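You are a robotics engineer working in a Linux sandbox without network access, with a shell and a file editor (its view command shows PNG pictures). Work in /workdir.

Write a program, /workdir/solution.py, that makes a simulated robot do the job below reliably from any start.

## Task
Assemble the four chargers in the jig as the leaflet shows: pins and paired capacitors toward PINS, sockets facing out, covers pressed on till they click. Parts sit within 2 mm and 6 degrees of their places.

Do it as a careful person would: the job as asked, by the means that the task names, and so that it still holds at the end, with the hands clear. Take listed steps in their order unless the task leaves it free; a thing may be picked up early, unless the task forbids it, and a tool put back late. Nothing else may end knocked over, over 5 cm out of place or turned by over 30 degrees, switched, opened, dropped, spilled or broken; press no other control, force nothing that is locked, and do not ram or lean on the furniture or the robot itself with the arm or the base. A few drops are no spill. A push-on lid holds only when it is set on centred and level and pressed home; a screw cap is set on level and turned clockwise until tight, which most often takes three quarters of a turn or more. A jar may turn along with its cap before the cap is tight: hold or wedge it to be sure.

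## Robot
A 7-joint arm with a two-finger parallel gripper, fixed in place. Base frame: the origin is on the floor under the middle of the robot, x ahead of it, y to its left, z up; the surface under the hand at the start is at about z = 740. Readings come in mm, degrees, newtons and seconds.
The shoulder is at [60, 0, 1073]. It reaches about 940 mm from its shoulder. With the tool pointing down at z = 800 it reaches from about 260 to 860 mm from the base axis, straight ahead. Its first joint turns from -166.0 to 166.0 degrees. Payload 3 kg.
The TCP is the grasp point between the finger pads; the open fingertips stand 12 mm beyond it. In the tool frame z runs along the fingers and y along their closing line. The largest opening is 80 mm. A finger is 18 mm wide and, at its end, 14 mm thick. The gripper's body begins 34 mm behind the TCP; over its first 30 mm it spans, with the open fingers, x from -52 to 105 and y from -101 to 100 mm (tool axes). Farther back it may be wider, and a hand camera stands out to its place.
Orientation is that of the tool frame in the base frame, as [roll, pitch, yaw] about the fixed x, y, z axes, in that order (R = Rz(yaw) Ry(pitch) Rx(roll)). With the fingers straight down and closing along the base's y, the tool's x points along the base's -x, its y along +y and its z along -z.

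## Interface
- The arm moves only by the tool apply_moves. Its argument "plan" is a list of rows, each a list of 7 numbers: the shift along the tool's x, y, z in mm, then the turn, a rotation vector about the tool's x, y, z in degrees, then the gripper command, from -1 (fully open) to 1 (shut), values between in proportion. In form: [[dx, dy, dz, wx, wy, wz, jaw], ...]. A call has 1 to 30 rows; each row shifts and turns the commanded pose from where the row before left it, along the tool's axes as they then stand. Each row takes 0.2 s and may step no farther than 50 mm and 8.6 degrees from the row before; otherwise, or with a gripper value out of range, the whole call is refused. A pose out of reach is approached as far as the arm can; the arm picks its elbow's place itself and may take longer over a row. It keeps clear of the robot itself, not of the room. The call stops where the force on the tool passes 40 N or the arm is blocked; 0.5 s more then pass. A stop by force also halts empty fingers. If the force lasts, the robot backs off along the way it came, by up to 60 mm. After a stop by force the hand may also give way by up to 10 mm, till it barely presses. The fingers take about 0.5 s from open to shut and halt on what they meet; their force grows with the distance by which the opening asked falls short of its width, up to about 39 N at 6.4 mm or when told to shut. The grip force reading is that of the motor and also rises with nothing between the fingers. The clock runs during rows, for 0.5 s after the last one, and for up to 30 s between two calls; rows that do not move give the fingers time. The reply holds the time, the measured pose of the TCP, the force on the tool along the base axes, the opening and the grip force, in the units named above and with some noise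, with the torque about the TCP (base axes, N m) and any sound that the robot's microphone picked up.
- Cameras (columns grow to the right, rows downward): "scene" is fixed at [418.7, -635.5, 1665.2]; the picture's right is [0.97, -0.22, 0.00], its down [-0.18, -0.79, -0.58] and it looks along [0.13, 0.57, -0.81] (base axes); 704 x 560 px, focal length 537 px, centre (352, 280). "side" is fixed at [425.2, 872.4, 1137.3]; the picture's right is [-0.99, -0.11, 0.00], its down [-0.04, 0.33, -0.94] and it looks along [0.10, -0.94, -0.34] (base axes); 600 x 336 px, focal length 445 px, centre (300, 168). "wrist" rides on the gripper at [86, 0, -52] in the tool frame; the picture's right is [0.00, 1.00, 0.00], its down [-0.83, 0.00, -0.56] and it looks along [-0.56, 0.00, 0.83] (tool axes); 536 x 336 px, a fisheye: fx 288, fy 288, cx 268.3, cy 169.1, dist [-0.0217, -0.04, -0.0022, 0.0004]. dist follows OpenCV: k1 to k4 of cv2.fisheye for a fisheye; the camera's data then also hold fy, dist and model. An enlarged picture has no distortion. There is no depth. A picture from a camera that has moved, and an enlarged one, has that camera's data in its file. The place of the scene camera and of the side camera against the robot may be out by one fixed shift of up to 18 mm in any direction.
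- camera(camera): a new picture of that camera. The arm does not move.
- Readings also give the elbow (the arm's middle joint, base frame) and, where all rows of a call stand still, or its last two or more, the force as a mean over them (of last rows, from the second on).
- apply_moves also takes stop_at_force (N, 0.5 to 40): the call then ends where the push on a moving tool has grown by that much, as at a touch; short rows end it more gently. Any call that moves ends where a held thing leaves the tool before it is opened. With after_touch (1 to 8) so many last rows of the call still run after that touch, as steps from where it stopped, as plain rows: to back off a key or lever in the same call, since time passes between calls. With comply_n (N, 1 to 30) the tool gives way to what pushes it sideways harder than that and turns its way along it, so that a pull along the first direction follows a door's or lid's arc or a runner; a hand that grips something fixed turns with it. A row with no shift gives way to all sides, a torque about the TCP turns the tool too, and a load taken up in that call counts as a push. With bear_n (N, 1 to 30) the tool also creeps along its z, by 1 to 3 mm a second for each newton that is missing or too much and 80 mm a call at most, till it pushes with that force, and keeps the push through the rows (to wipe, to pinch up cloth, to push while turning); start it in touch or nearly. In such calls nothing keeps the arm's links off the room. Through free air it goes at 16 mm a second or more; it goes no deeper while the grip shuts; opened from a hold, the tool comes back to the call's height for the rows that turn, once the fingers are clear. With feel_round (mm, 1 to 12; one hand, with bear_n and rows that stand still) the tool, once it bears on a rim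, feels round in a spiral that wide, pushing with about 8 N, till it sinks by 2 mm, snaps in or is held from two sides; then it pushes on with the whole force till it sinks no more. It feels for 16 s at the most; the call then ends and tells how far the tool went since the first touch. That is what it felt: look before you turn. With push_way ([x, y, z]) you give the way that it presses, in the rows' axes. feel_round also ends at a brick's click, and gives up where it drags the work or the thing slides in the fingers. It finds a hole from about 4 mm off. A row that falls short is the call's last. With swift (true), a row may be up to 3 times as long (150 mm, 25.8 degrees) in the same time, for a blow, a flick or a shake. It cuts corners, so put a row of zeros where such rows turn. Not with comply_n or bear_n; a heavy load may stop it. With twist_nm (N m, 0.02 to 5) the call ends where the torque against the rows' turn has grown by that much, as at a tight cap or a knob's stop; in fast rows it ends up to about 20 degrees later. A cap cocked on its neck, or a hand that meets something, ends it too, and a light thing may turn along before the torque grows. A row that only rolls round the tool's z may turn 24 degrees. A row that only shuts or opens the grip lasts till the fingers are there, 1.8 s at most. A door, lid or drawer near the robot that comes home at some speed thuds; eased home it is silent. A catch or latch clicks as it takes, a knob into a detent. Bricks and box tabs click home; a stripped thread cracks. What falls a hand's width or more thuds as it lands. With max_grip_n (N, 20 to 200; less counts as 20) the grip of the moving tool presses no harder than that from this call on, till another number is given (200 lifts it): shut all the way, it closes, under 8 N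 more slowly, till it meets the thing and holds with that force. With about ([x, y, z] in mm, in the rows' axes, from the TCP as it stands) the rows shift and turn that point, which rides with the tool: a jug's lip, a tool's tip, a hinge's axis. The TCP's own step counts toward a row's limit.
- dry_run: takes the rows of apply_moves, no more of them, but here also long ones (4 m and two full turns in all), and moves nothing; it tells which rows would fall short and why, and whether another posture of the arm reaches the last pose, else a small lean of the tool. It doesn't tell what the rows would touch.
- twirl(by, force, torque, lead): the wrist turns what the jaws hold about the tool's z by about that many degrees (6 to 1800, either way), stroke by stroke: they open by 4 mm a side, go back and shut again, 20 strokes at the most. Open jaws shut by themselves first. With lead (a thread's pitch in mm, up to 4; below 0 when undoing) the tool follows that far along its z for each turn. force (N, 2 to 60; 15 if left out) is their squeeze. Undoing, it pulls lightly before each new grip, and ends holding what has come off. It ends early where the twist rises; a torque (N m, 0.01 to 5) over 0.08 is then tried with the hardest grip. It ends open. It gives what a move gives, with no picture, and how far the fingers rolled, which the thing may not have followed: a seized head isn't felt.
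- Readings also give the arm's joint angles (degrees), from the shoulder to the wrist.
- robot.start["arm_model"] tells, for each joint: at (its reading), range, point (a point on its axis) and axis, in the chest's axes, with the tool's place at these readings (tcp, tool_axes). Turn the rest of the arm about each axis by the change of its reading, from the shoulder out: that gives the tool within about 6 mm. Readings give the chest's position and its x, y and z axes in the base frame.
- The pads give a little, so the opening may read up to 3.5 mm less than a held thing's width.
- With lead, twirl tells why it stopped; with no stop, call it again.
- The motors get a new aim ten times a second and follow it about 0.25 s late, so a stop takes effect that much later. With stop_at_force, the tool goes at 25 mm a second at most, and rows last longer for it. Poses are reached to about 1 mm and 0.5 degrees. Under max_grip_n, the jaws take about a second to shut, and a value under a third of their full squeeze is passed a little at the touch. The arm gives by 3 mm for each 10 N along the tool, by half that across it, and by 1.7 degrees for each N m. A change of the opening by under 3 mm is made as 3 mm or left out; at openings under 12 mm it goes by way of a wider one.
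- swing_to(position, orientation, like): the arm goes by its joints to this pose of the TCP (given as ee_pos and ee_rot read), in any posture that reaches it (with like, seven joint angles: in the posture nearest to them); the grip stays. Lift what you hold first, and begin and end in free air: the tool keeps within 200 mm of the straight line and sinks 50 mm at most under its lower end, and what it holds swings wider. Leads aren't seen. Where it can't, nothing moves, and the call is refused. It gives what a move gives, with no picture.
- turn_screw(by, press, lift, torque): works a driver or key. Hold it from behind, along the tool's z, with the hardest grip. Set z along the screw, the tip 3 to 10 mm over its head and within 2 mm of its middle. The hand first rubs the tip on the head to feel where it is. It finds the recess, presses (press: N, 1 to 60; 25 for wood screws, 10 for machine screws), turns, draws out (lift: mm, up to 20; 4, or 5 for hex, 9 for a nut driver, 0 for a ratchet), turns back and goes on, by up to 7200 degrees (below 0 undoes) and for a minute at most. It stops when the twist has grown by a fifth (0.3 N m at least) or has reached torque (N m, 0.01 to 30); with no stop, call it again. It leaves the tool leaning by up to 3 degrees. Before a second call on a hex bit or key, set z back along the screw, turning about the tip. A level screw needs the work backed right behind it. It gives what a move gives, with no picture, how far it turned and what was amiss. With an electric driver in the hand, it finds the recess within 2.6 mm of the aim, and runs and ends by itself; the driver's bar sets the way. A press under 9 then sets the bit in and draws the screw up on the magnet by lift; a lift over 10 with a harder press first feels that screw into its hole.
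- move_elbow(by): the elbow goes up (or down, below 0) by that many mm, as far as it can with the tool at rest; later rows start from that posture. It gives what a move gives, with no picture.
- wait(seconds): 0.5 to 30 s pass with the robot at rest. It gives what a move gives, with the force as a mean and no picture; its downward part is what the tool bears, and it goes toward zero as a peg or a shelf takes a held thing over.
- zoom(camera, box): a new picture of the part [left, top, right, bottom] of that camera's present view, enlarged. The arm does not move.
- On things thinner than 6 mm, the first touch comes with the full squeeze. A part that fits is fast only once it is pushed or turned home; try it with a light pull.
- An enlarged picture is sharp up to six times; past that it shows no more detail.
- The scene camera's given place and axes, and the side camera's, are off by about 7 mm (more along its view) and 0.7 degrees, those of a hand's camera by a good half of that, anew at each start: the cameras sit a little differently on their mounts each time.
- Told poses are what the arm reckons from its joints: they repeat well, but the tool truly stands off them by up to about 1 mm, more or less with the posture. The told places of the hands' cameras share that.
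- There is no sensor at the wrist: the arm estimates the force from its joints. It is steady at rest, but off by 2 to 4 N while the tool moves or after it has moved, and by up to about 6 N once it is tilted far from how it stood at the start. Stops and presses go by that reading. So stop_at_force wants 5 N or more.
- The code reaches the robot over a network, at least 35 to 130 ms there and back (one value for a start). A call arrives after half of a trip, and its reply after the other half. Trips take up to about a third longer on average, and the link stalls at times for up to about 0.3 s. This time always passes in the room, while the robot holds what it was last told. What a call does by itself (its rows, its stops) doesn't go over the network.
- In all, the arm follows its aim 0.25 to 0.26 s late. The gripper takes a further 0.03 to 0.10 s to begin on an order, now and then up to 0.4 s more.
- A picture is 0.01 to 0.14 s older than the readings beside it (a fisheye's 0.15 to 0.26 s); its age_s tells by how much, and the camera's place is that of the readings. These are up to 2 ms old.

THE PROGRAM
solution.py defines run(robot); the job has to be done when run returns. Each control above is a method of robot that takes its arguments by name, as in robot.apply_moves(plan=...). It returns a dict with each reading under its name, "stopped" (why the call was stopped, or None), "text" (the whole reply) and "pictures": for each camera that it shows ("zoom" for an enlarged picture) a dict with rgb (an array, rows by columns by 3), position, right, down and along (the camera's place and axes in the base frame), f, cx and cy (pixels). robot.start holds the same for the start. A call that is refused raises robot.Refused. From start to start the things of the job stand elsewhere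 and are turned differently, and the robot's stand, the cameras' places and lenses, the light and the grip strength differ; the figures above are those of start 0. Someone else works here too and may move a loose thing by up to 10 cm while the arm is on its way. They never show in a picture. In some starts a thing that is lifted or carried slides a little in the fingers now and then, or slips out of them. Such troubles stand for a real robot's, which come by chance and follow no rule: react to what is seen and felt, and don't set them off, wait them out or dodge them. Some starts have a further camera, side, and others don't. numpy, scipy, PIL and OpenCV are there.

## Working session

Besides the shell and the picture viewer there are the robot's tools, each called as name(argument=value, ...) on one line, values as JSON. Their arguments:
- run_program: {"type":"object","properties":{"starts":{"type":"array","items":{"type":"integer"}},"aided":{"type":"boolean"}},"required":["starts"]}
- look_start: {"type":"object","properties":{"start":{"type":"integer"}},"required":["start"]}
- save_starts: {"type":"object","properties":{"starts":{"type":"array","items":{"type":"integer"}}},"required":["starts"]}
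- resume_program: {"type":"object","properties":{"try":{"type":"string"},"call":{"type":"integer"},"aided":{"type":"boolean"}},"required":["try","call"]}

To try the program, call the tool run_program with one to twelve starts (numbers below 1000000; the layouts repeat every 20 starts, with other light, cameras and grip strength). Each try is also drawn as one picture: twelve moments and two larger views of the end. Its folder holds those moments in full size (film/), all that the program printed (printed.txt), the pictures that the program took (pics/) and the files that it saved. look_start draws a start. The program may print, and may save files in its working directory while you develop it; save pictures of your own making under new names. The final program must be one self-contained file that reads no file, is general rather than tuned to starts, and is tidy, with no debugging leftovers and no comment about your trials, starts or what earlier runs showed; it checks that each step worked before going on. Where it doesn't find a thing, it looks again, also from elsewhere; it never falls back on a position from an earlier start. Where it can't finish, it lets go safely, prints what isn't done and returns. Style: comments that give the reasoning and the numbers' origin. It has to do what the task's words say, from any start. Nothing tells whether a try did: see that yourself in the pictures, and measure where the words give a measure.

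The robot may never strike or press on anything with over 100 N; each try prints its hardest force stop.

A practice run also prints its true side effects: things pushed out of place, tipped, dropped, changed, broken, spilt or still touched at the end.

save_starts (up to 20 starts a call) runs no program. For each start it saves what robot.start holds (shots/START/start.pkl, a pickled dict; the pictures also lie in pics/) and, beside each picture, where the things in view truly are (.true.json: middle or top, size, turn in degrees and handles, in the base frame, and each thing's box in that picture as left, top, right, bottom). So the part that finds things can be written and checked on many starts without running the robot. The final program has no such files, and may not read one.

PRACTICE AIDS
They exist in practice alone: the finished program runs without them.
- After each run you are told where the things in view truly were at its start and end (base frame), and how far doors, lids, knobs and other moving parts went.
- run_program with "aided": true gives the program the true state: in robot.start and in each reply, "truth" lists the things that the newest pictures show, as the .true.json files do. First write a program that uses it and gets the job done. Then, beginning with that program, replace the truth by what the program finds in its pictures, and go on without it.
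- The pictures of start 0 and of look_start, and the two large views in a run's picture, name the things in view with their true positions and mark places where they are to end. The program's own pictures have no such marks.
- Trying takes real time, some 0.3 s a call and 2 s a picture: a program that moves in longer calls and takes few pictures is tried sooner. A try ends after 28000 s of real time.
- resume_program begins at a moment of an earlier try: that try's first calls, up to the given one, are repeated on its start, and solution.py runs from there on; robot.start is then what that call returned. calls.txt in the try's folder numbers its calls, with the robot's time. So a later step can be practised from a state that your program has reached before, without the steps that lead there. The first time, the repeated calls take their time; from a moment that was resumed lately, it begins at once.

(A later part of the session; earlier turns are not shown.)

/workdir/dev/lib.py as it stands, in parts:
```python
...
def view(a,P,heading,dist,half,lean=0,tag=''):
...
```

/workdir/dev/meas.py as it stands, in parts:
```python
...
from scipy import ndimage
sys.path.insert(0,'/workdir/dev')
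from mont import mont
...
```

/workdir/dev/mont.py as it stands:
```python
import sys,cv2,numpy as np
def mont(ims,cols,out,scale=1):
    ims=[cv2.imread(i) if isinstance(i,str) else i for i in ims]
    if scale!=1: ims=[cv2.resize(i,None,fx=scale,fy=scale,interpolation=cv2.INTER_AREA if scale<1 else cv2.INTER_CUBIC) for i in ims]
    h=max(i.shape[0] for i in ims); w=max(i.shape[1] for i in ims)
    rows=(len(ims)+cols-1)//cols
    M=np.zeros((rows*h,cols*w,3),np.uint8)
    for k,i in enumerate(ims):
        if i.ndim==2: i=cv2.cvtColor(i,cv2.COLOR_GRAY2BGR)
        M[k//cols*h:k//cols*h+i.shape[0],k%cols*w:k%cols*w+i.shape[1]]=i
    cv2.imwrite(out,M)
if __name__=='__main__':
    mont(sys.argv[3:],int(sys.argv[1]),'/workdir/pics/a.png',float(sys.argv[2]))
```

View /workdir/pics/a.png

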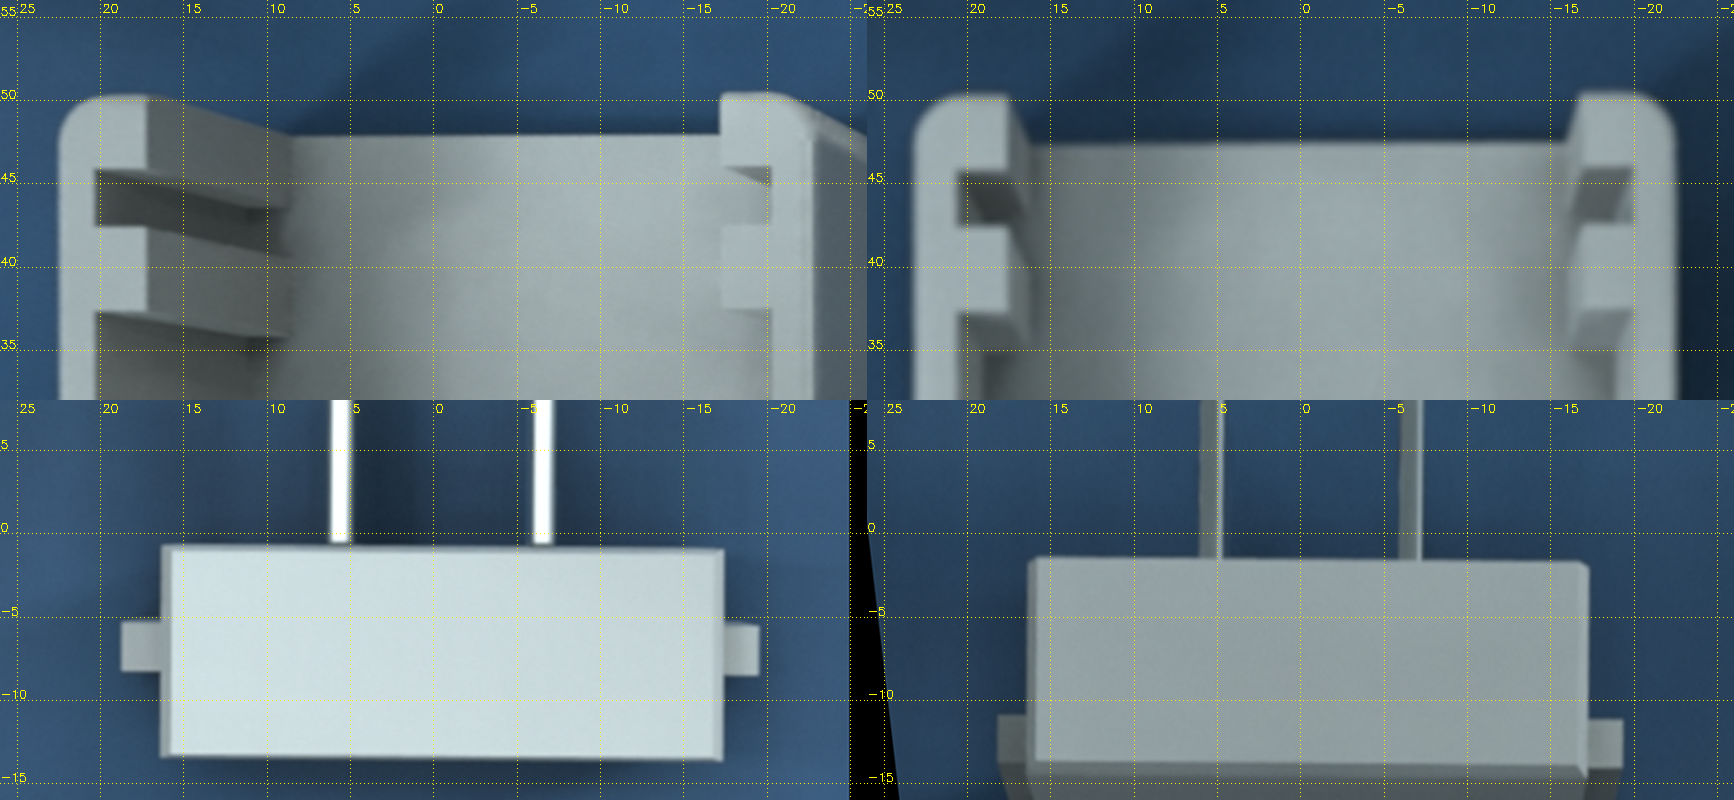

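View /workdir/pics/b.png

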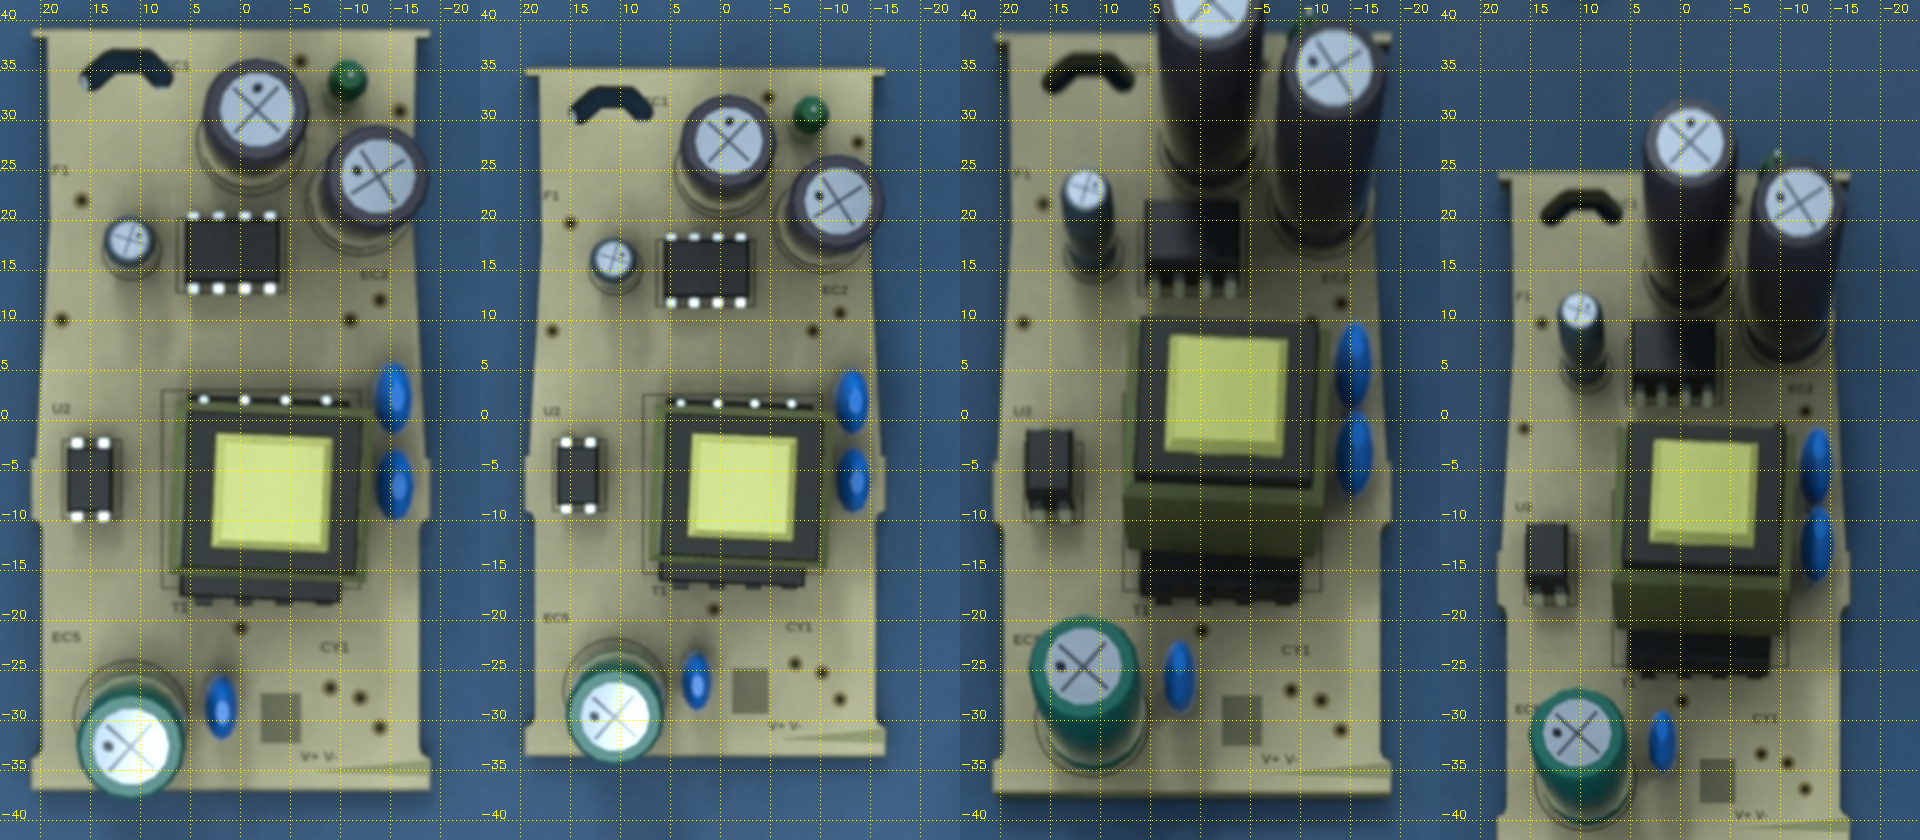

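```bash
cd /workdir; cat > dev/p1_geom.py <<'E'
"""Assembles four chargers in their jig."""
import itertools
import math

import cv2
import numpy as np
from scipy import ndimage
from scipy.spatial import ConvexHull
from scipy.spatial.transform import Rotation


# ---------------------------------------------------------------------------
# Poses: 4 x 4 matrices, in mm and degrees
# ---------------------------------------------------------------------------

def turn(vector):
    return Rotation.from_rotvec(vector, degrees=True).as_matrix()


def turn_of(matrix):
    return Rotation.from_matrix(matrix[:3, :3]).as_rotvec(degrees=True)


def pose(place=(0, 0, 0), axes=None):
    out = np.eye(4)
    out[:3, 3] = place
    if axes is not None:
        out[:3, :3] = axes
    return out


def flat(x, y, z, yaw=0.0):
    """The pose of something that lies level."""
    return pose((x, y, z), turn((0, 0, yaw)))


def nudge(change):
    """A pose from three shifts and a rotation vector."""
    return pose(change[:3], turn(change[3:6]))


def inv(frame):
    return pose(-frame[:3, :3].T @ frame[:3, 3], frame[:3, :3].T)


def carry(frame, points):
    return np.asarray(points, float) @ frame[:3, :3].T + frame[:3, 3]


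def yaw_of(frame):
    return math.degrees(math.atan2(frame[1, 0], frame[0, 0]))


def wrap(angle, period=360.0):
    return (angle + period / 2) % period - period / 2


def unit(vectors):
    return vectors / (np.linalg.norm(vectors, axis=-1, keepdims=True) + 1e-12)


def norm(vector):
    return float(np.linalg.norm(vector))


# ---------------------------------------------------------------------------
# Shapes: every thing is a union of convex solids
# ---------------------------------------------------------------------------

# Rough RGB of each material. They only tell which way the colour steps across an edge.
BLUE, METAL, ORANGE = (55, 95, 135), (175, 185, 195), (150, 85, 30)
WHITE, BLACK, CARD = (165, 172, 175), (40, 43, 48), (160, 160, 120)
OLIVE, YELLOW, TEAL = (60, 72, 42), (200, 220, 130), (25, 95, 90)
ANY = (np.nan,) * 3


def rect(x0, x1, y0, y1, z):
    return [(x0, y0, z), (x1, y0, z), (x1, y1, z), (x0, y1, z)]


def level(outline, z):
    return [(x, y, z) for x, y in outline]


def loft(tone, *rings):
    """A convex solid through rings with the same number of corners."""
    return tone, np.array(rings, float)


def box(tone, x0, x1, y0, y1, z0, z1):
    return loft(tone, rect(x0, x1, y0, y1, z0), rect(x0, x1, y0, y1, z1))


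def circle(a, b, radius):
    return [(a + radius * math.cos(t), b + radius * math.sin(t)) for t in np.arange(12) * math.pi / 6]


def post(tone, x, y, radius, z0, z1):
    return loft(tone, level(circle(x, y, radius), z0), level(circle(x, y, radius), z1))


def rod(tone, outline, x0, x1):
    """An outline in (y, z), drawn out along x."""
    return loft(tone, *[[(x, y, z) for y, z in outline] for x in (x0, x1)])


def mirrored(solids, *axes):
    """The solids together with their mirror images in each of the axes."""
    for axis in axes:
        solids = solids + [(tone, rings * np.where(np.arange(3) == axis, -1, 1)) for tone, rings in solids]
    return solids


def moved(solids, frame):
    return [(tone, carry(frame, rings)) for tone, rings in solids]


class Shape:
    """Convex solids, with their faces for casting rays and their edges for matching pictures."""

    def __init__(self, solids):
        self.solids = solids
        self.tones = np.array([tone for tone, _ in solids], float)
        self.corners = [rings.reshape(-1, 3) for _, rings in solids]
        faces = [np.unique(ConvexHull(c).equations.round(4), axis=0) for c in self.corners]
        most = max(map(len, faces))
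        self.faces = np.array([f[np.arange(most) % len(f)] for f in faces], np.float32)
        self.edges = np.concatenate([self.edges_of(rings) for _, rings in solids])
        every = np.concatenate(self.corners)
        self.low, self.high = every.min(0), every.max(0)
        self.middle = (self.low + self.high) / 2
        self.radius = norm(self.high - self.low) / 2

    @staticmethod
    def edges_of(rings):
        around = np.stack([rings, np.roll(rings, -1, axis=1)], axis=2).reshape(-1, 2, 3)
        along = np.stack([rings[:-1], rings[1:]], axis=2).reshape(-1, 2, 3)
        return np.concatenate([around, along])

    def samples(self, spacing):
        """Points along the edges, with the edges' directions and the length each point stands for."""
        span = self.edges[:, 1] - self.edges[:, 0]
        length = np.linalg.norm(span, axis=1)
        count = np.where(length > 0.45 * spacing, np.maximum(1, np.round(length / spacing)), 0).astype(int)
        edge = np.repeat(np.arange(len(count)), count)
        share = (np.arange(len(edge)) - np.repeat(np.cumsum(count) - count, count) + 0.5) / count[edge]
        return self.edges[edge, 0] + span[edge] * share[:, None], unit(span[edge]), length[edge] / count[edge]


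def cast(bodies, origin, rays):
    """First hit of each unit ray on a list of (shape, pose): distance, face normal and tone."""
    depth = np.full(len(rays), np.inf)
    normal = np.zeros((len(rays), 3))
    tone = np.full((len(rays), 3), np.nan)
    for shape, frame in bodies:
        start = carry(inv(frame), origin)
        local = (rays @ frame[:3, :3]).astype(np.float32)
        for faces, corners, colour in zip(shape.faces, shape.corners, shape.tones):
            # Only the rays that pass the solid's bounding ball are cut with its faces.
            middle = corners.mean(0)
            reach = np.linalg.norm(corners - middle, axis=1).max()
            near = np.flatnonzero(norm(middle - start) ** 2 - (local @ (middle - start)) ** 2 < reach ** 2 + 1)
            if not len(near):
                continue
            slope = local[near] @ faces[:, :3].T
            cut = -(faces[:, :3] @ start + faces[:, 3]) / np.where(abs(slope) < 1e-9, 1e-9, slope)
            enter = np.where(slope <= -1e-9, cut, -np.inf)
            first = enter.max(1)
            hit = (first < np.where(slope > -1e-9, cut, np.inf).min(1)) & (first > 0) & (first < depth[near])
            depth[near[hit]] = first[hit]
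            normal[near[hit]] = faces[enter[hit].argmax(1), :3] @ frame[:3, :3].T
            tone[near[hit]] = colour
    return depth, normal, tone


E
cat > dev/p3_fit.py <<'E'
# ---------------------------------------------------------------------------
# Pictures, and fitting a shape's edges to them
# ---------------------------------------------------------------------------

class View:
    """An enlarged (so undistorted) picture with the pose of its camera."""

    def __init__(self, picture, mount=np.eye(4)):
        self.rgb = np.ascontiguousarray(picture["rgb"])
        self.f = picture["f"]
        self.centre = np.array([picture["cx"], picture["cy"]]) - 0.5      # as an array index
        u, _, v = np.linalg.svd(np.column_stack([picture[k] for k in ("right", "down", "along")]))
        self.told = pose(picture["position"], u @ v)
        self.frame = self.told @ mount
        # Square roots even out the strength of edges between dark and between bright faces.
        self.soft = cv2.GaussianBlur(16 * np.sqrt(self.rgb.astype(np.float32) + 4), (0, 0), 0.8)

    @property
    def place(self):
        return self.frame[:3, 3]

    def project(self, points):
        local = carry(inv(self.frame), points)
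        return self.centre + self.f * local[..., :2] / np.maximum(local[..., 2:], 1e-3)

    def rays(self, pixels):
        xy = (np.asarray(pixels, float) - self.centre) / self.f
        return unit(np.concatenate([xy, np.ones_like(xy[..., :1])], axis=-1) @ self.frame[:3, :3].T)

    def on_level(self, pixels, z):
        rays = self.rays(pixels)
        return self.place + rays * (z - self.place[2]) / np.minimum(rays[..., 2:], -1e-3)

    def holds(self, pixels, margin=2):
        size = np.array(self.rgb.shape[1::-1])
        return ((pixels > margin) & (pixels < size - 1 - margin)).all(axis=-1)

    def pick(self, image, pixels):
        """The image's values at a two-dimensional array of pixels."""
        return cv2.remap(image, pixels.astype(np.float32), None, cv2.INTER_LINEAR, borderMode=cv2.BORDER_REPLICATE)

    def grain(self, point):
        """Millimetres to a pixel at this point."""
        return carry(inv(self.frame), point)[2] / self.f


def visible_edges(view, shape, frame, others, ground, spacing):
    """The shape's edge points that this view should show, as indices into shape.samples(spacing).

    Rays just left and right of a point tell whether it is hidden, and whether depth, slope or
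    material changes there at all. Also gives the direction across each edge and the colour step.
    """
    points, along, _ = shape.samples(spacing)
    points, along = carry(frame, points), along @ frame[:3, :3].T
    index = np.flatnonzero(view.holds(view.project(points), 4))
    sight = points[index] - view.place
    distance = np.linalg.norm(sight, axis=1)
    across = np.cross(along[index], sight / distance[:, None])
    oblique = np.linalg.norm(across, axis=1) > 0.3
    across = unit(across)
    bodies = [(shape, frame)] + list(others)
    (d0, n0, t0), (d1, n1, t1) = [cast(bodies, view.place, unit(sight + s * across)) for s in (-0.08, 0.08)]
    t0[np.isinf(d0)], t1[np.isinf(d1)] = ground, ground
    d0, d1 = np.minimum(d0, 1e4), np.minimum(d1, 1e4)
    step = np.nan_to_num(t1 - t0)
    coloured = np.linalg.norm(step, axis=1) > 45
    real = coloured | (abs(d0 - d1) > 1.5) | ((n0 * n1).sum(1) < 0.8)
    keep = oblique & real & (abs(np.minimum(d0, d1) - distance) < 0.6)
    return index[keep], across[keep], (unit(step) * coloured[:, None])[keep]


class Edges:
    """For each visible edge point of a shape, the strongest colour steps found across it."""

    def __init__(self, view, shape, frame, others, ground, reach):
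        self.view = view
        self.grain = grain = view.grain(carry(frame, shape.middle))
        self.spacing = max(1.5, 7 * grain)
        self.index, self.across, step = visible_edges(view, shape, frame, others, ground, self.spacing)
        points, along, length = [a[self.index] for a in shape.samples(self.spacing)]
        self.points = carry(frame, points)
        self.offset, self.strength = np.zeros((2, len(points), 4))
        if not len(points):
            return
        pace = 0.7 * grain
        offsets = np.arange(-int(reach / pace) - 3, int(reach / pace) + 4) * pace
        line = self.points[:, None] + offsets[:, None] * self.across[:, None]
        sideways = (along @ frame[:3, :3].T * length[:, None])[:, None]
        profile = np.mean([view.pick(view.soft, view.project(line + s * sideways))
                           for s in (-0.36, -0.18, 0, 0.18, 0.36)], axis=0)
        slope = np.gradient(profile, axis=1) / 0.7
        signed = np.maximum(0, np.einsum("nkc,nc->nk", slope, step))
        rise = np.where(step.any(1)[:, None], signed, np.linalg.norm(slope, axis=2))
        before, here, after = rise[:, :-2], rise[:, 1:-1], rise[:, 2:]
        peaks = np.where((here > before) & (here >= after), here, 0)
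        exact = offsets[1:-1] + pace * (after - before) / (2 * np.maximum(2 * here - before - after, 1e-6))
        best = np.argsort(-peaks, axis=1)[:, :4]
        height = np.take_along_axis(peaks, best, 1)
        self.offset = np.where(height > 0, np.take_along_axis(exact, best, 1), 0)
        # Steps under about 4 levels a pixel may be grain or soft shadow; faint neighbours of a strong
        # step count for less.
        self.strength = height ** 2 / (height ** 2 + 16) * np.sqrt(height / (height[:, :1] + 1e-6))

    def slopes(self, frame):
        """How far each point moves across its edge for each of the six changes of nudge() to frame."""
        arm = np.cross(self.points - frame[:3, 3], self.across) * math.pi / 180
        return np.hstack([self.across @ frame[:3, :3], arm @ frame[:3, :3]])


def agreement(miss, strength, width):
    return strength * np.exp(-0.5 * (miss / width) ** 2)


def settle(slopes, offset, strength, change, prior, spread, widths):
    """Least squares on the nearest steps, with an ever narrower tolerance and a pull to the prior."""
    rows = np.arange(len(slopes))
    for width in widths:
        score = agreement(offset - (slopes @ change)[:, None], strength, width)
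        nearest = score.argmax(1)
        # Neighbouring points share their errors, so each counts as if it were 0.5 mm off.
        weight = score[rows, nearest] / 0.5 ** 2
        normal = slopes.T @ (slopes * weight[:, None]) + np.diag(1 / spread ** 2)
        change = np.linalg.solve(normal, slopes.T @ (weight * offset[rows, nearest]) + prior / spread ** 2)
    return change


def fit(views, shape, frame, spread, others=(), ground=ANY):
    """The pose near frame at which the shape's edges lie best on the pictures' edges.

    spread: how far off frame may be, along and about its own axes. Returns the pose and the share
    of the expected edge points that were found there.
    """
    spread = np.array(spread, float)
    first, support = frame, 0.0
    lever = np.r_[1, 1, 1, np.full(3, math.radians(1) * shape.radius * 0.7)]
    for stage in range(3):
        reach = min(7.0, 1.0 + 1.6 * norm(spread * lever)) if stage == 0 else 1.3
        found = [Edges(view, shape, frame, others, ground, reach) for view in views]
        slopes = np.concatenate([e.slopes(frame) for e in found])
        if len(slopes) < 12:
            return frame, 0.0
        offset = np.concatenate([e.offset for e in found])
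        strength = np.concatenate([e.strength for e in found])
        fine = max(0.15, 0.8 * min(e.grain for e in found))
        change, width = np.zeros(6), 2.5 * fine
        if stage == 0:
            # A grid over the three loosest axes keeps the fit off the wrong one of two parallel edges.
            loose = np.argsort(-spread * lever)[:3]
            grid = np.zeros((11 ** 3, 6))
            grid[:, loose] = np.array(list(itertools.product(np.linspace(-1.5, 1.5, 11), repeat=3))) * spread[loose]
            width = max(width, 0.2 * (spread * lever).max())
            some = slice(None, None, 1 + len(slopes) // 400)
            miss = offset[some][None] - (grid @ slopes[some].T)[..., None]
            change = grid[agreement(miss, strength[some], width).max(2).sum(1).argmax()]
        back = inv(frame) @ first
        change = settle(slopes, offset, strength, change, np.r_[back[:3, 3], turn_of(back)], spread,
                        np.geomspace(width, fine, 8))
        support = agreement(offset - (slopes @ change)[:, None], strength, 2 * fine).max(1).mean()
        frame = frame @ nudge(change)
    return frame, float(support)


E
cat > dev/dims.py <<'E'
import sys; sys.path.insert(0,'/workdir/dev')
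exec(open('/workdir/dev/p1_geom.py').read()); exec(open('/workdir/dev/p3_fit.py').read())
import pickle, json
from mont import mont
def draw(view,shape,frame,others=(),ground=ANY,im=None,col=(0,255,0),up=1):
    if im is None: im=cv2.resize(view.rgb[...,::-1].copy(),None,fx=up,fy=up,interpolation=cv2.INTER_CUBIC)
    sp=max(.5,3*view.grain(carry(frame,shape.middle)))
    i,_,_=visible_edges(view,shape,frame,others,ground,sp)
    for u,v in (view.project(carry(frame,shape.samples(sp)[0][i]))+.5)*up-.5: im[int(round(v)),int(round(u))]=col
    return im
def fitdims(make,D,free,views,frame,ground,mount=None,iters=8,zfree=False,reach0=2.0,pervw=0.3):
    D=dict(D); frames=[frame.copy() for v in views]
    for it in range(iters):
        sh=Shape(make(**D)); reach=max(0.8,reach0*0.7**it); rows=[];O=[];W=[]
        nv=len(views); nf=len(free); n=nf+6+6+3*nv
        for k,v in enumerate(views):
            e=Edges(v,sh,frames[k],(),ground,reach)
            J=np.zeros((len(e.index),n))
            # point = edge param; numeric jacobian with fixed sampling
            span=sh.edges[:,1]-sh.edges[:,0]; L=np.linalg.norm(span,axis=1)
            cnt=np.where(L>0.45*e.spacing,np.maximum(1,np.round(L/e.spacing)),0).astype(int)
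            ed=np.repeat(np.arange(len(cnt)),cnt); t=(np.arange(len(ed))-np.repeat(np.cumsum(cnt)-cnt,cnt)+.5)/cnt[ed]
            ed,t=ed[e.index],t[e.index,None]
            for j,name in enumerate(free):
                E2=np.concatenate([Shape.edges_of(r) for _,r in make(**{**D,name:D[name]+.01})])-sh.edges
                dP=(E2[ed,0]*(1-t)+E2[ed,1]*t)/.01@frame[:3,:3].T
                J[:,j]=(dP*e.across).sum(1)
            s=e.slopes(frames[k]); J[:,nf:nf+6]=s; J[:,nf+6:nf+12]=-e.slopes(v.frame)
            J[:,nf+12+3*k:nf+15+3*k]=s[:,[0,1,5]]
            rows.append(J);O.append(e.offset);W.append(e.strength)
        J=np.concatenate(rows);O=np.concatenate(O);W=np.concatenate(W)
        sp=np.r_[np.full(nf,1.),3,3,3 if zfree else 1e-4,1e-4,1e-4,3,(np.r_[3,3,3,.5,.5,.5] if mount is not None else np.full(6,1e-4)),np.tile([pervw,pervw,pervw/3],nv)]
        ch=settle(J,O,W,np.zeros(n),np.zeros(n),sp,np.geomspace(reach/2,max(.15,reach/5),6))
        for j,name in enumerate(free): D[name]+=ch[j]
        frame=frame@nudge(ch[nf:nf+6])
        for k in range(nv): 
            frames[k]=frames[k]@nudge(ch[nf:nf+6])@flat(ch[nf+12+3*k],ch[nf+13+3*k],0,ch[nf+14+3*k])
        if mount is not None:
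            mount=mount@nudge(ch[nf+6:nf+12])
            for v in views: v.frame=v.told@mount
    print({k:round(float(D[k]),2) for k in free})
    print('pose',frame[:3,3].round(2),round(yaw_of(frame),2),'support',agreement(O-(J@ch)[:,None],W,.3).max(1).mean().round(2))
    print('per view',[tuple((inv(frame)@f)[:2,3].round(1).tolist()) for f in frames])
    if mount is not None: print('mount',mount[:3,3].round(2),turn_of(mount).round(2))
    return D,frames,mount
def loadpic(run,n):
    p=json.load(open(f'/workdir/runs/{run}/pics/{n:03d}_zoom.json')); p['rgb']=cv2.imread(f'/workdir/runs/{run}/pics/{n:03d}_zoom.png')[...,::-1]; return p
E
cat > dev/t_jig.py <<'E'
from dims import *
S=pickle.load(open('/workdir/runs/007_start0/shots.pkl','rb'))
mount=nudge(np.load('/workdir/dev/m0.npy')[:6])
def make(yi,yo,xa,xo,h,c,ch,xi,ye,he,px0,px1,py,ph,pitch,X0,X1,Y):
    bar=rod(ORANGE,[(yi,0),(yo,0),(yo,h),(yi+c,h),(yi,h-ch)],xa,xo)
    end=loft(ORANGE,rect(xi,xo,ye,yo-3,0),rect(xi,xo,ye,yo-3,he-ch),rect(xi+c,xo,ye,yo-3,he))
    nest=mirrored([bar,end],0,1)+[box(ORANGE,px0,px1,-py,py,0,ph)]
    return sum([moved(nest,flat(0,pitch*k,0)) for k in (1.5,.5,-.5,-1.5)],[])+[box(METAL,X0,X1,-Y,Y,-10,0)]
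D=dict(yi=23.5,yo=29.5,xa=32.5,xo=58.3,h=7,c=1.5,ch=2,xi=52.5,ye=18,he=7,px0=53.3,px1=69.3,py=15,ph=3,pitch=72,X0=-70,X1=82,Y=160)
views=[View(S[i]['pic'],mount) for i in range(19)]
D,fr,mount=fitdims(make,D,list(D),views,flat(599.7,-69.3,749.7,0.2),BLUE,mount,zfree=True,iters=9)
np.save('/workdir/dev/mount0.npy',mount)
sh=Shape(make(**D))
mont([draw(views[i],sh,fr[i],ground=BLUE) for i in (10,11,15,16,17,3)],3,'/workdir/pics/a.png')
E
cd dev; time python3 t_jig.py
```

```text
{'yi': 23.53, 'yo': 28.91, 'xa': 32.06, 'xo': 57.76, 'h': 6.63, 'c': 1.39, 'ch': 1.76, 'xi': 52.49, 'ye': 18.55, 'he': 6.64, 'px0': 53.05, 'px1': 68.66, 'py': 14.79, 'ph': 1.94, 'pitch': 71.88, 'X0': -69.45, 'X1': 81.39, 'Y': 158.91}
pose [599.74 -69.3  748.04] 0.25 support 0.8
per view [(-0.6, -0.1), (0.2, -0.0), (0.4, -0.1), (-0.1, 0.3), (-0.3, 0.2), (-0.2, 0.0), (-0.1, -0.4), (-0.0, -0.3), (0.2, -0.5), (-0.5, 0.3), (0.1, 0.3), (-0.2, 0.5), (0.1, 0.3), (0.1, 0.1), (-0.1, -0.0), (0.1, -0.3), (0.6, -0.0), (-0.0, 0.2), (0.5, -0.4)]
mount [-2.75  0.79  1.76] [-0.07 -0.27  0.02]
real	0m10.347s
user	0m10.379s
sys	0m1.555s
```

View /workdir/pics/a.png

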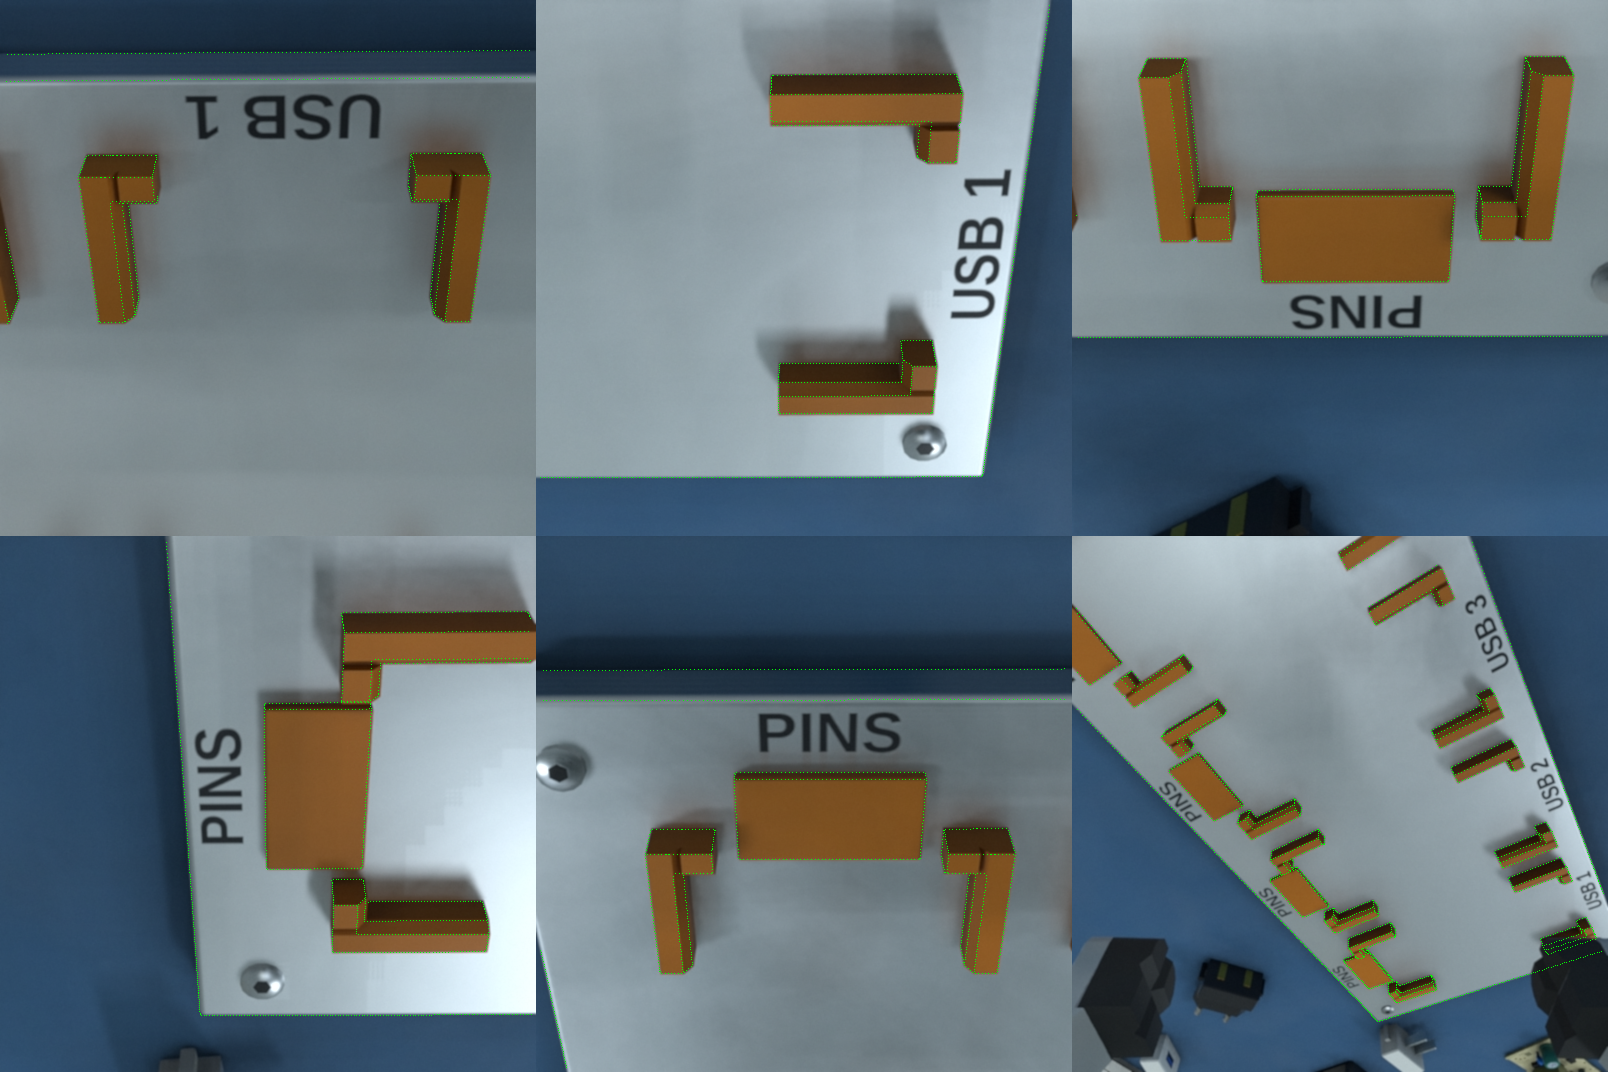

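```bash
cd /workdir/dev; python3 - <<'E'
s=open('p3_fit.py').read()
s=s.replace("""        # Square roots even out the strength of edges between dark and between bright faces.
        self.soft = cv2.GaussianBlur(16 * np.sqrt(self.rgb.astype(np.float32) + 4), (0, 0), 0.8)
""","""        self.soft = cv2.GaussianBlur(self.rgb.astype(np.float32), (0, 0), 0.8)
""")
s=s.replace("""        peaks = np.where((here > before) & (here >= after), here, 0)
""","""        # Steps between dark faces are small, so each is weighed against the brightness around it.
        peaks = np.where((here > before) & (here >= after), here, 0) * 8 / np.sqrt(profile[:, 1:-1].mean(2) + 4)
""")
open('p3_fit.py','w').write(s)
s=open('t_jig.py').read()
s=s.replace("fitdims(make,D,list(D),views,flat(599.7,-69.3,749.7,0.2),BLUE,mount,zfree=True,iters=9)","fitdims(make,D,[k for k in D if k!='pitch'],views,flat(599.7,-69.3,749.7,0.2),BLUE,mount,zfree=True,iters=9)")
open('t_jig.py','w').write(s)
E
python3 t_jig.py
cat > t_parts.py <<'E'
from dims import *
S=pickle.load(open('/workdir/runs/007_start0/shots.pkl','rb'))
mount=np.load('/workdir/dev/mount0.npy')
V=lambda ii,old=():[View(S[i]['pic'],mount) for i in ii]+[View(loadpic('005_start0',n),mount) for n in old]
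def shell(L,W,H,wi,ri,f,a,b,c):
    r=3
    wall=loft(WHITE,*[level([(-L,wi),(L,wi),(L,W-r),(L-.9,W-.9),(L-r,W),(-L+r,W),(-L+.9,W-.9),(-L,W-r)] if 0 else [(-L,wi-.4),(L,wi-.4),(L-.9,W-.9),(L-r,W),(-L+r,W),(-L+.9,W-.9)],z) for z in (1,H)])
    wall=loft(WHITE,*[level([(-L+.1,wi),(L-.1,wi),(L-.9,W-.9),(L-r,W),(-L+r,W),(-L+.9,W-.9)],z) for z in (1,H)])
    return mirrored([wall]+mirrored([box(WHITE,a,b,ri,wi+.1,1,H),box(WHITE,c,L,ri,wi+.1,1,H)],0),1)+[box(WHITE,-L,L,-wi,wi,.5,f)]
def block(tone,T,W,H,c,t,tw,th):
    return [loft(tone,rect(-T,T,-W,W,0),rect(-T,T,-W,W,H-c),rect(-T+c/2,T-c/2,-W+c,W-c,H)),box(tone,-t,t,-tw,tw,0,th)]
def flatpin(T,W,H,c,t,tw,th,pl,py,p0,p1):
    return block(WHITE,T,W,H,c,t,tw,th)+mirrored([box(METAL,T-1,pl,py-.75,py+.75,p0,p1)],1)
def roundpin(T,W,H,c,t,tw,th,bl,bw,bt,bh,pl,py,pz):
    return block(BLACK,T,W,H,c,t,tw,th)+[rod(BLACK,[(-bw,pz),(-bt,pz-bh),(bt,pz-bh),(bw,pz),(bt,pz+bh),(-bt,pz+bh)],T-1,bl)]+mirrored([rod(BLACK,circle(py,pz,2),bl-1,pl-9),rod(METAL,circle(py,pz,2),pl-9,pl)],1)
def cover(L,W,H,z0,wi,ll,lo,li,t):
    r=3;o=lambda d:[(L-d,-W+r),(L-d,W-r),(L-.9-d*.7,W-.9-d*.7),(L-r,W-d),(-L+r,W-d),(-L+.9+d*.7,W-.9-d*.7),(-L+d,W-r),(-L+d,-W+r),(-L+.9+d*.7,-W+.9+d*.7),(-L+r,-W+d),(L-r,-W+d),(L-.9-d*.7,-W+.9+d*.7)]
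    top=loft(WHITE,level(o(0),H-t),level(o(0),H-.7),level(o(.7),H))
    wall=loft(WHITE,*[level([(-L,wi),(L,wi),(L,W-r),(L-.9,W-.9),(L-r,W),(-L+r,W),(-L+.9,W-.9),(-L,W-r)],z) for z in (z0,H-1)])
    return [top]+mirrored([wall,box(WHITE,-ll,ll,li,lo,0,z0+1)],1)
Z=float(sys.argv[1]); out=[]
def go(make,D,views,fr,show,fix=()):
    print('--',make.__name__)
    D,f,_=fitdims(make,D,[k for k in D if k not in fix],views,fr,BLUE,zfree=True,reach0=2.5)
    out.extend(draw(views[i],Shape(make(**D)),f[i],ground=BLUE) for i in show)
go(shell,dict(L=52,W=23,H=14,wi=20.3,ri=17.2,f=2.4,a=38.5,b=43.8,c=47.3),V(range(20,24),(5,11,17,23)),flat(453,61,Z,-14),(7,))
B=dict(T=6.4,W=16.9,H=19,c=.6,t=1.55,tw=20,th=12)
go(flatpin,dict(B,pl=22.5,py=6.35,p0=6.4,p1=12.6),V(range(36,40),(51,57,62,68)),flat(676,129,Z,186)@flat(-8,0,0),(7,))
go(roundpin,dict(B,bl=24.4,bw=17,bt=12.5,bh=6.8,pl=43.4,py=9.5,pz=9.5),V(range(40,44)),flat(737,-231,Z,-86)@flat(-18.5,0,0),(1,))
go(lambda **k:block(BLACK,**k),B,V(range(44,48)),flat(400,-214,Z,-41),(1,))
go(cover,dict(L=52,W=23,H=13,z0=2.5,wi=17.2,ll=37,lo=20,li=18.5,t=2.4),V(range(24,31)),flat(615,-291,Z,-18),(5,6),('li',))
mont(out,3,'/workdir/pics/a.png')
E
python3 t_parts.py 739
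```

```text
{'yi': 23.49, 'yo': 28.99, 'xa': 32.07, 'xo': 57.9, 'h': 6.78, 'c': 1.46, 'ch': 1.99, 'xi': 52.5, 'ye': 18.53, 'he': 6.81, 'px0': 53.12, 'px1': 68.81, 'py': 14.84, 'ph': 2.08, 'X0': -69.51, 'X1': 81.46, 'Y': 159.19}
pose [599.73 -69.4  748.13] 0.25 support 0.81
per view [(-0.5, -0.0), (0.2, 0.1), (0.4, 0.0), (-0.1, 0.4), (-0.4, 0.3), (-0.3, 0.1), (-0.2, -0.3), (-0.0, -0.2), (0.3, -0.4), (-0.3, 0.2), (0.1, 0.2), (-0.1, 0.4), (0.0, 0.3), (0.2, 0.0), (-0.1, -0.1), (0.1, -0.4), (0.5, -0.1), (-0.1, 0.1), (0.4, -0.5)]
mount [-2.78  0.87  1.31] [-0.08 -0.27  0.02]
-- shell
{'L': 52.09, 'W': 22.92, 'H': 14.39, 'wi': 20.42, 'ri': 17.36, 'f': 3.04, 'a': 38.71, 'b': 43.86, 'c': 47.3}
pose [451.87  61.73 737.68] -13.65 support 0.82
per view [(-0.1, -0.1), (0.1, 0.5), (-0.0, 0.2), (0.1, -0.3), (-0.4, -0.3), (0.2, 0.0), (0.1, 0.0), (0.2, -0.1)]
-- flatpin
{'T': 6.44, 'W': 17.0, 'H': 17.58, 'c': 0.0, 't': 1.59, 'tw': 20.08, 'th': 10.38, 'pl': 22.15, 'py': 6.33, 'p0': 5.88, 'p1': 11.92}
pose [683.13 130.16 739.22] -174.26 support 0.83
per view [(-0.5, 0.1), (0.0, -0.0), (-0.1, -0.1), (-0.2, -0.2), (0.6, -0.1), (-0.2, 0.2), (0.0, 0.2), (0.3, -0.1)]
-- roundpin
{'T': 6.31, 'W': 17.02, 'H': 17.92, 'c': 0.31, 't': 1.54, 'tw': 20.08, 'th': 10.07, 'bl': 24.46, 'bw': 17.79, 'bt': 12.51, 'bh': 6.98, 'pl': 43.3, 'py': 9.48, 'pz': 5.96}
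pose [ 735.53 -211.97  739.31] -85.9 support 0.66
per view [(0.1, 0.2), (-0.3, -0.1), (-0.1, -0.3), (0.3, 0.1)]
-- <lambda>
{'T': 6.35, 'W': 17.0, 'H': 18.19, 'c': 0.11, 't': 1.52, 'tw': 20.11, 'th': 10.34}
pose [ 400.51 -214.19  738.9 ] -40.62 support 0.82
per view [(-0.0, 0.2), (0.3, -0.0), (-0.2, -0.1), (-0.1, -0.1)]
-- cover
{'L': 51.14, 'W': 22.83, 'H': 13.21, 'z0': 3.13, 'wi': 13.62, 'll': 37.04, 'lo': 20.37, 't': 2.43}
pose [ 614.32 -288.56  739.54] -17.53 support 0.47
per view [(-0.1, -0.0), (-0.3, -0.2), (0.3, 0.3), (-0.8, 0.4), (1.2, -0.1), (-0.1, 0.3), (-0.2, -0.6)]
```

View /workdir/pics/a.png

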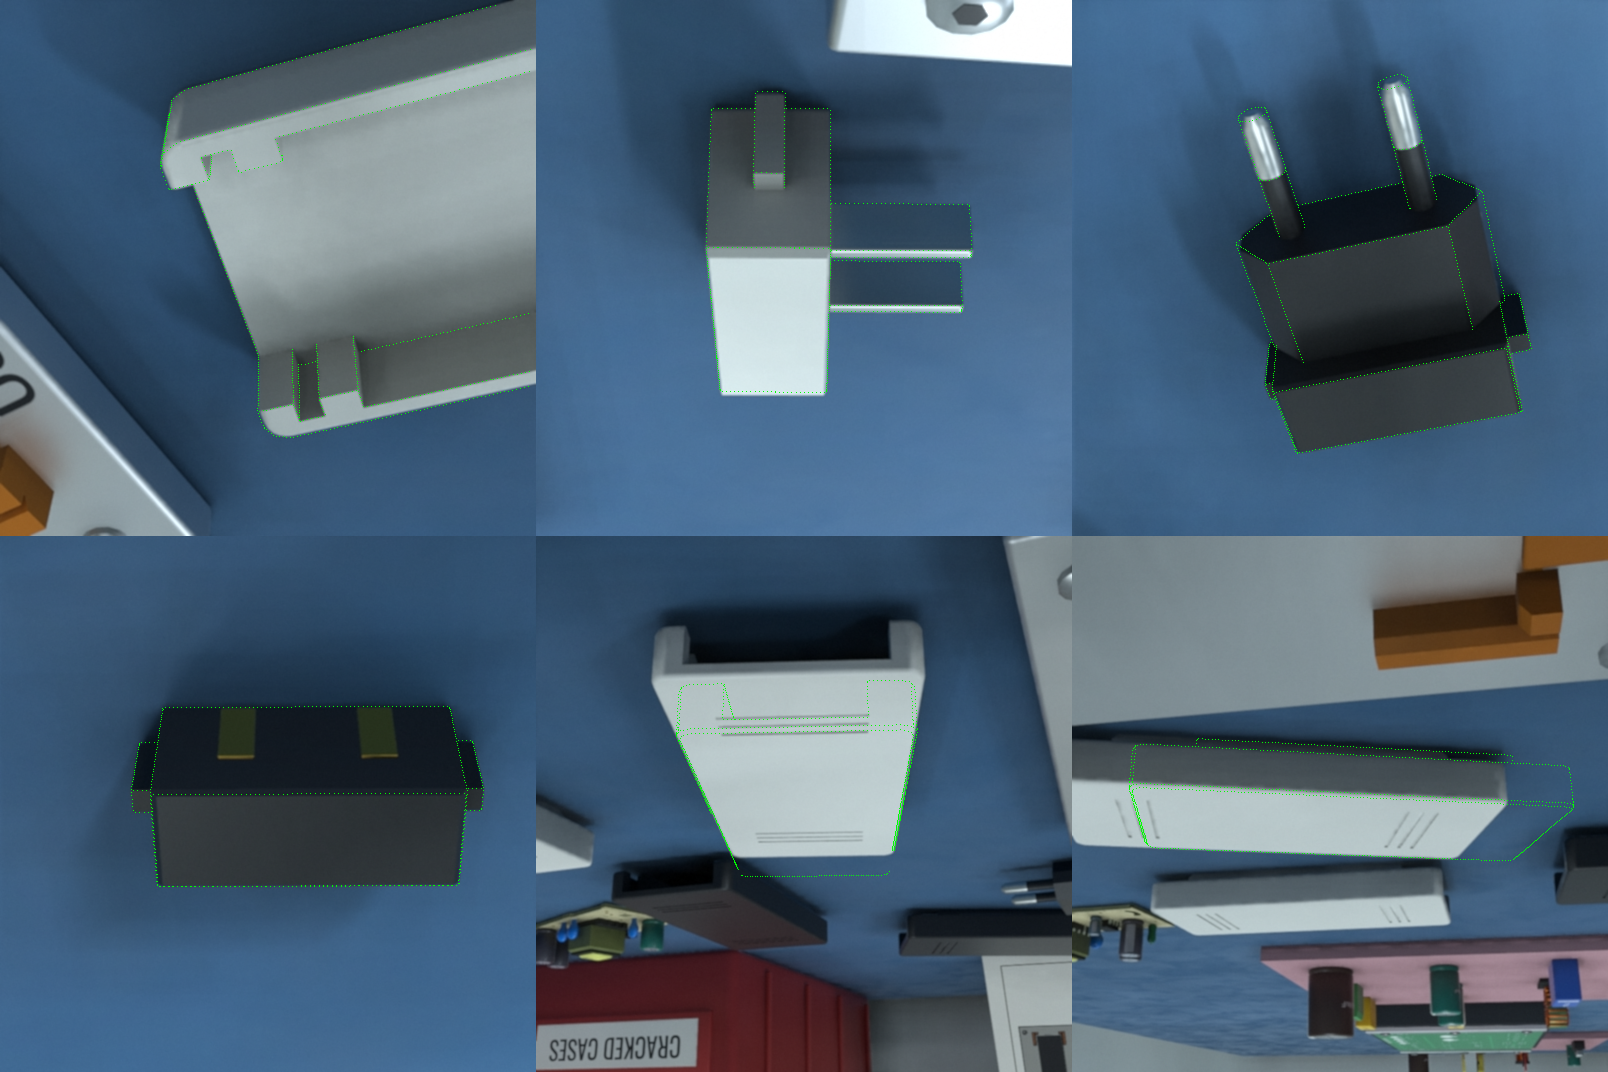

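```bash
cd /workdir/dev; python3 - <<'E'
s=open('t_parts.py').read()
s=s[:s.index("go(shell,")]
s+='''
def board(L,W,z0,z1,w1,w2,tx,ty,ta,tb,th,yh,ys,ya,c1x,c1y,c2x,c2y,cr,chh,gx,gy,gh,fa,fb,fh):
    out=[box(CARD,-L,-11,-w1,w1,z0,z1),loft(CARD,*[level([(-11,-w1),(-3,-w1),(19,-w2),(L,-w2),(L,w2),(19,w2),(-3,w1),(-11,w1)],z) for z in (z0,z1)]),
      box(CARD,-L,-L+3,-W,W,z0,z1),box(CARD,-11,-5,-W,W,z0,z1),box(CARD,L-.7,L,-W,W,z0,z1)]
    out+=moved([box(OLIVE,-ta,ta,-tb,tb,z1+3,th),box(BLACK,-fa,fa,-fb,fb,z1,fh),box(YELLOW,-ys,ys,-ys,ys,th,yh)],flat(tx,ty,0,ya))
    out+=[post(BLACK,c1x,c1y,cr,z1,chh),post(BLACK,c2x,c2y,cr,z1,chh),post(TEAL,gx,gy,cr,z1,gh)]
    return out
Db=dict(L=38,W=20,z0=1,z1=2.6,w1=19,w2=18.2,tx=-7.9,ty=-3.1,ta=8,tb=8.7,th=15,yh=17.5,ys=5.3,ya=-2,c1x=27,c1y=-1.8,c2x=21,c2y=-12.7,cr=4.8,chh=17.5,gx=-30.3,gy=9.7,gh=15,fa=7,fb=7.8,fh=16.5)
go(board,Db,V(range(31,36),(28,34,39,45)),flat(600,221,Z,106)@flat(1,1,0),(0,1,8,2),('z0',))
go(cover,dict(L=52,W=23,H=13,z0=3,wi=17.3,ll=37,lo=20.2,li=18.5,t=2.4),V(range(24,31)),flat(614.3,-288.5,Z,-17.5)@flat(-13,0,0),(5,6),('li',))
mont(out,3,'/workdir/pics/a.png')
'''
open('t_parts2.py','w').write(s)
E
python3 t_parts2.py 738.3
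```

```text
-- board
{'L': 38.12, 'W': 19.97, 'z1': 1.01, 'w1': 18.92, 'w2': 18.47, 'tx': -7.84, 'ty': -3.21, 'ta': 7.1, 'tb': 8.12, 'th': 11.76, 'yh': 15.61, 'ys': 5.25, 'ya': -2.42, 'c1x': 27.05, 'c1y': -1.76, 'c2x': 21.02, 'c2y': -12.76, 'cr': 4.73, 'chh': 16.29, 'gx': -31.28, 'gy': 9.77, 'gh': 13.91, 'fa': 7.29, 'fb': 8.13, 'fh': 14.42}
pose [598.79 221.77 740.09] 106.08 support 0.8
per view [(0.0, -0.3), (0.3, -0.2), (0.1, 0.1), (-0.1, -0.2), (-0.0, 0.5), (-0.1, 0.6), (-0.3, -0.1), (-0.1, 0.2), (0.2, -0.5)]
-- cover
{'L': 52.02, 'W': 22.86, 'H': 13.27, 'z0': 3.03, 'wi': 17.06, 'll': 38.05, 'lo': 20.61, 't': 0.8}
pose [ 596.79 -283.2   739.17] -17.5 support 0.76
per view [(-0.2, 0.1), (-0.2, 0.3), (0.8, 0.4), (-0.4, 0.3), (-0.9, 0.0), (-0.4, 0.3), (1.3, -1.5)]
```

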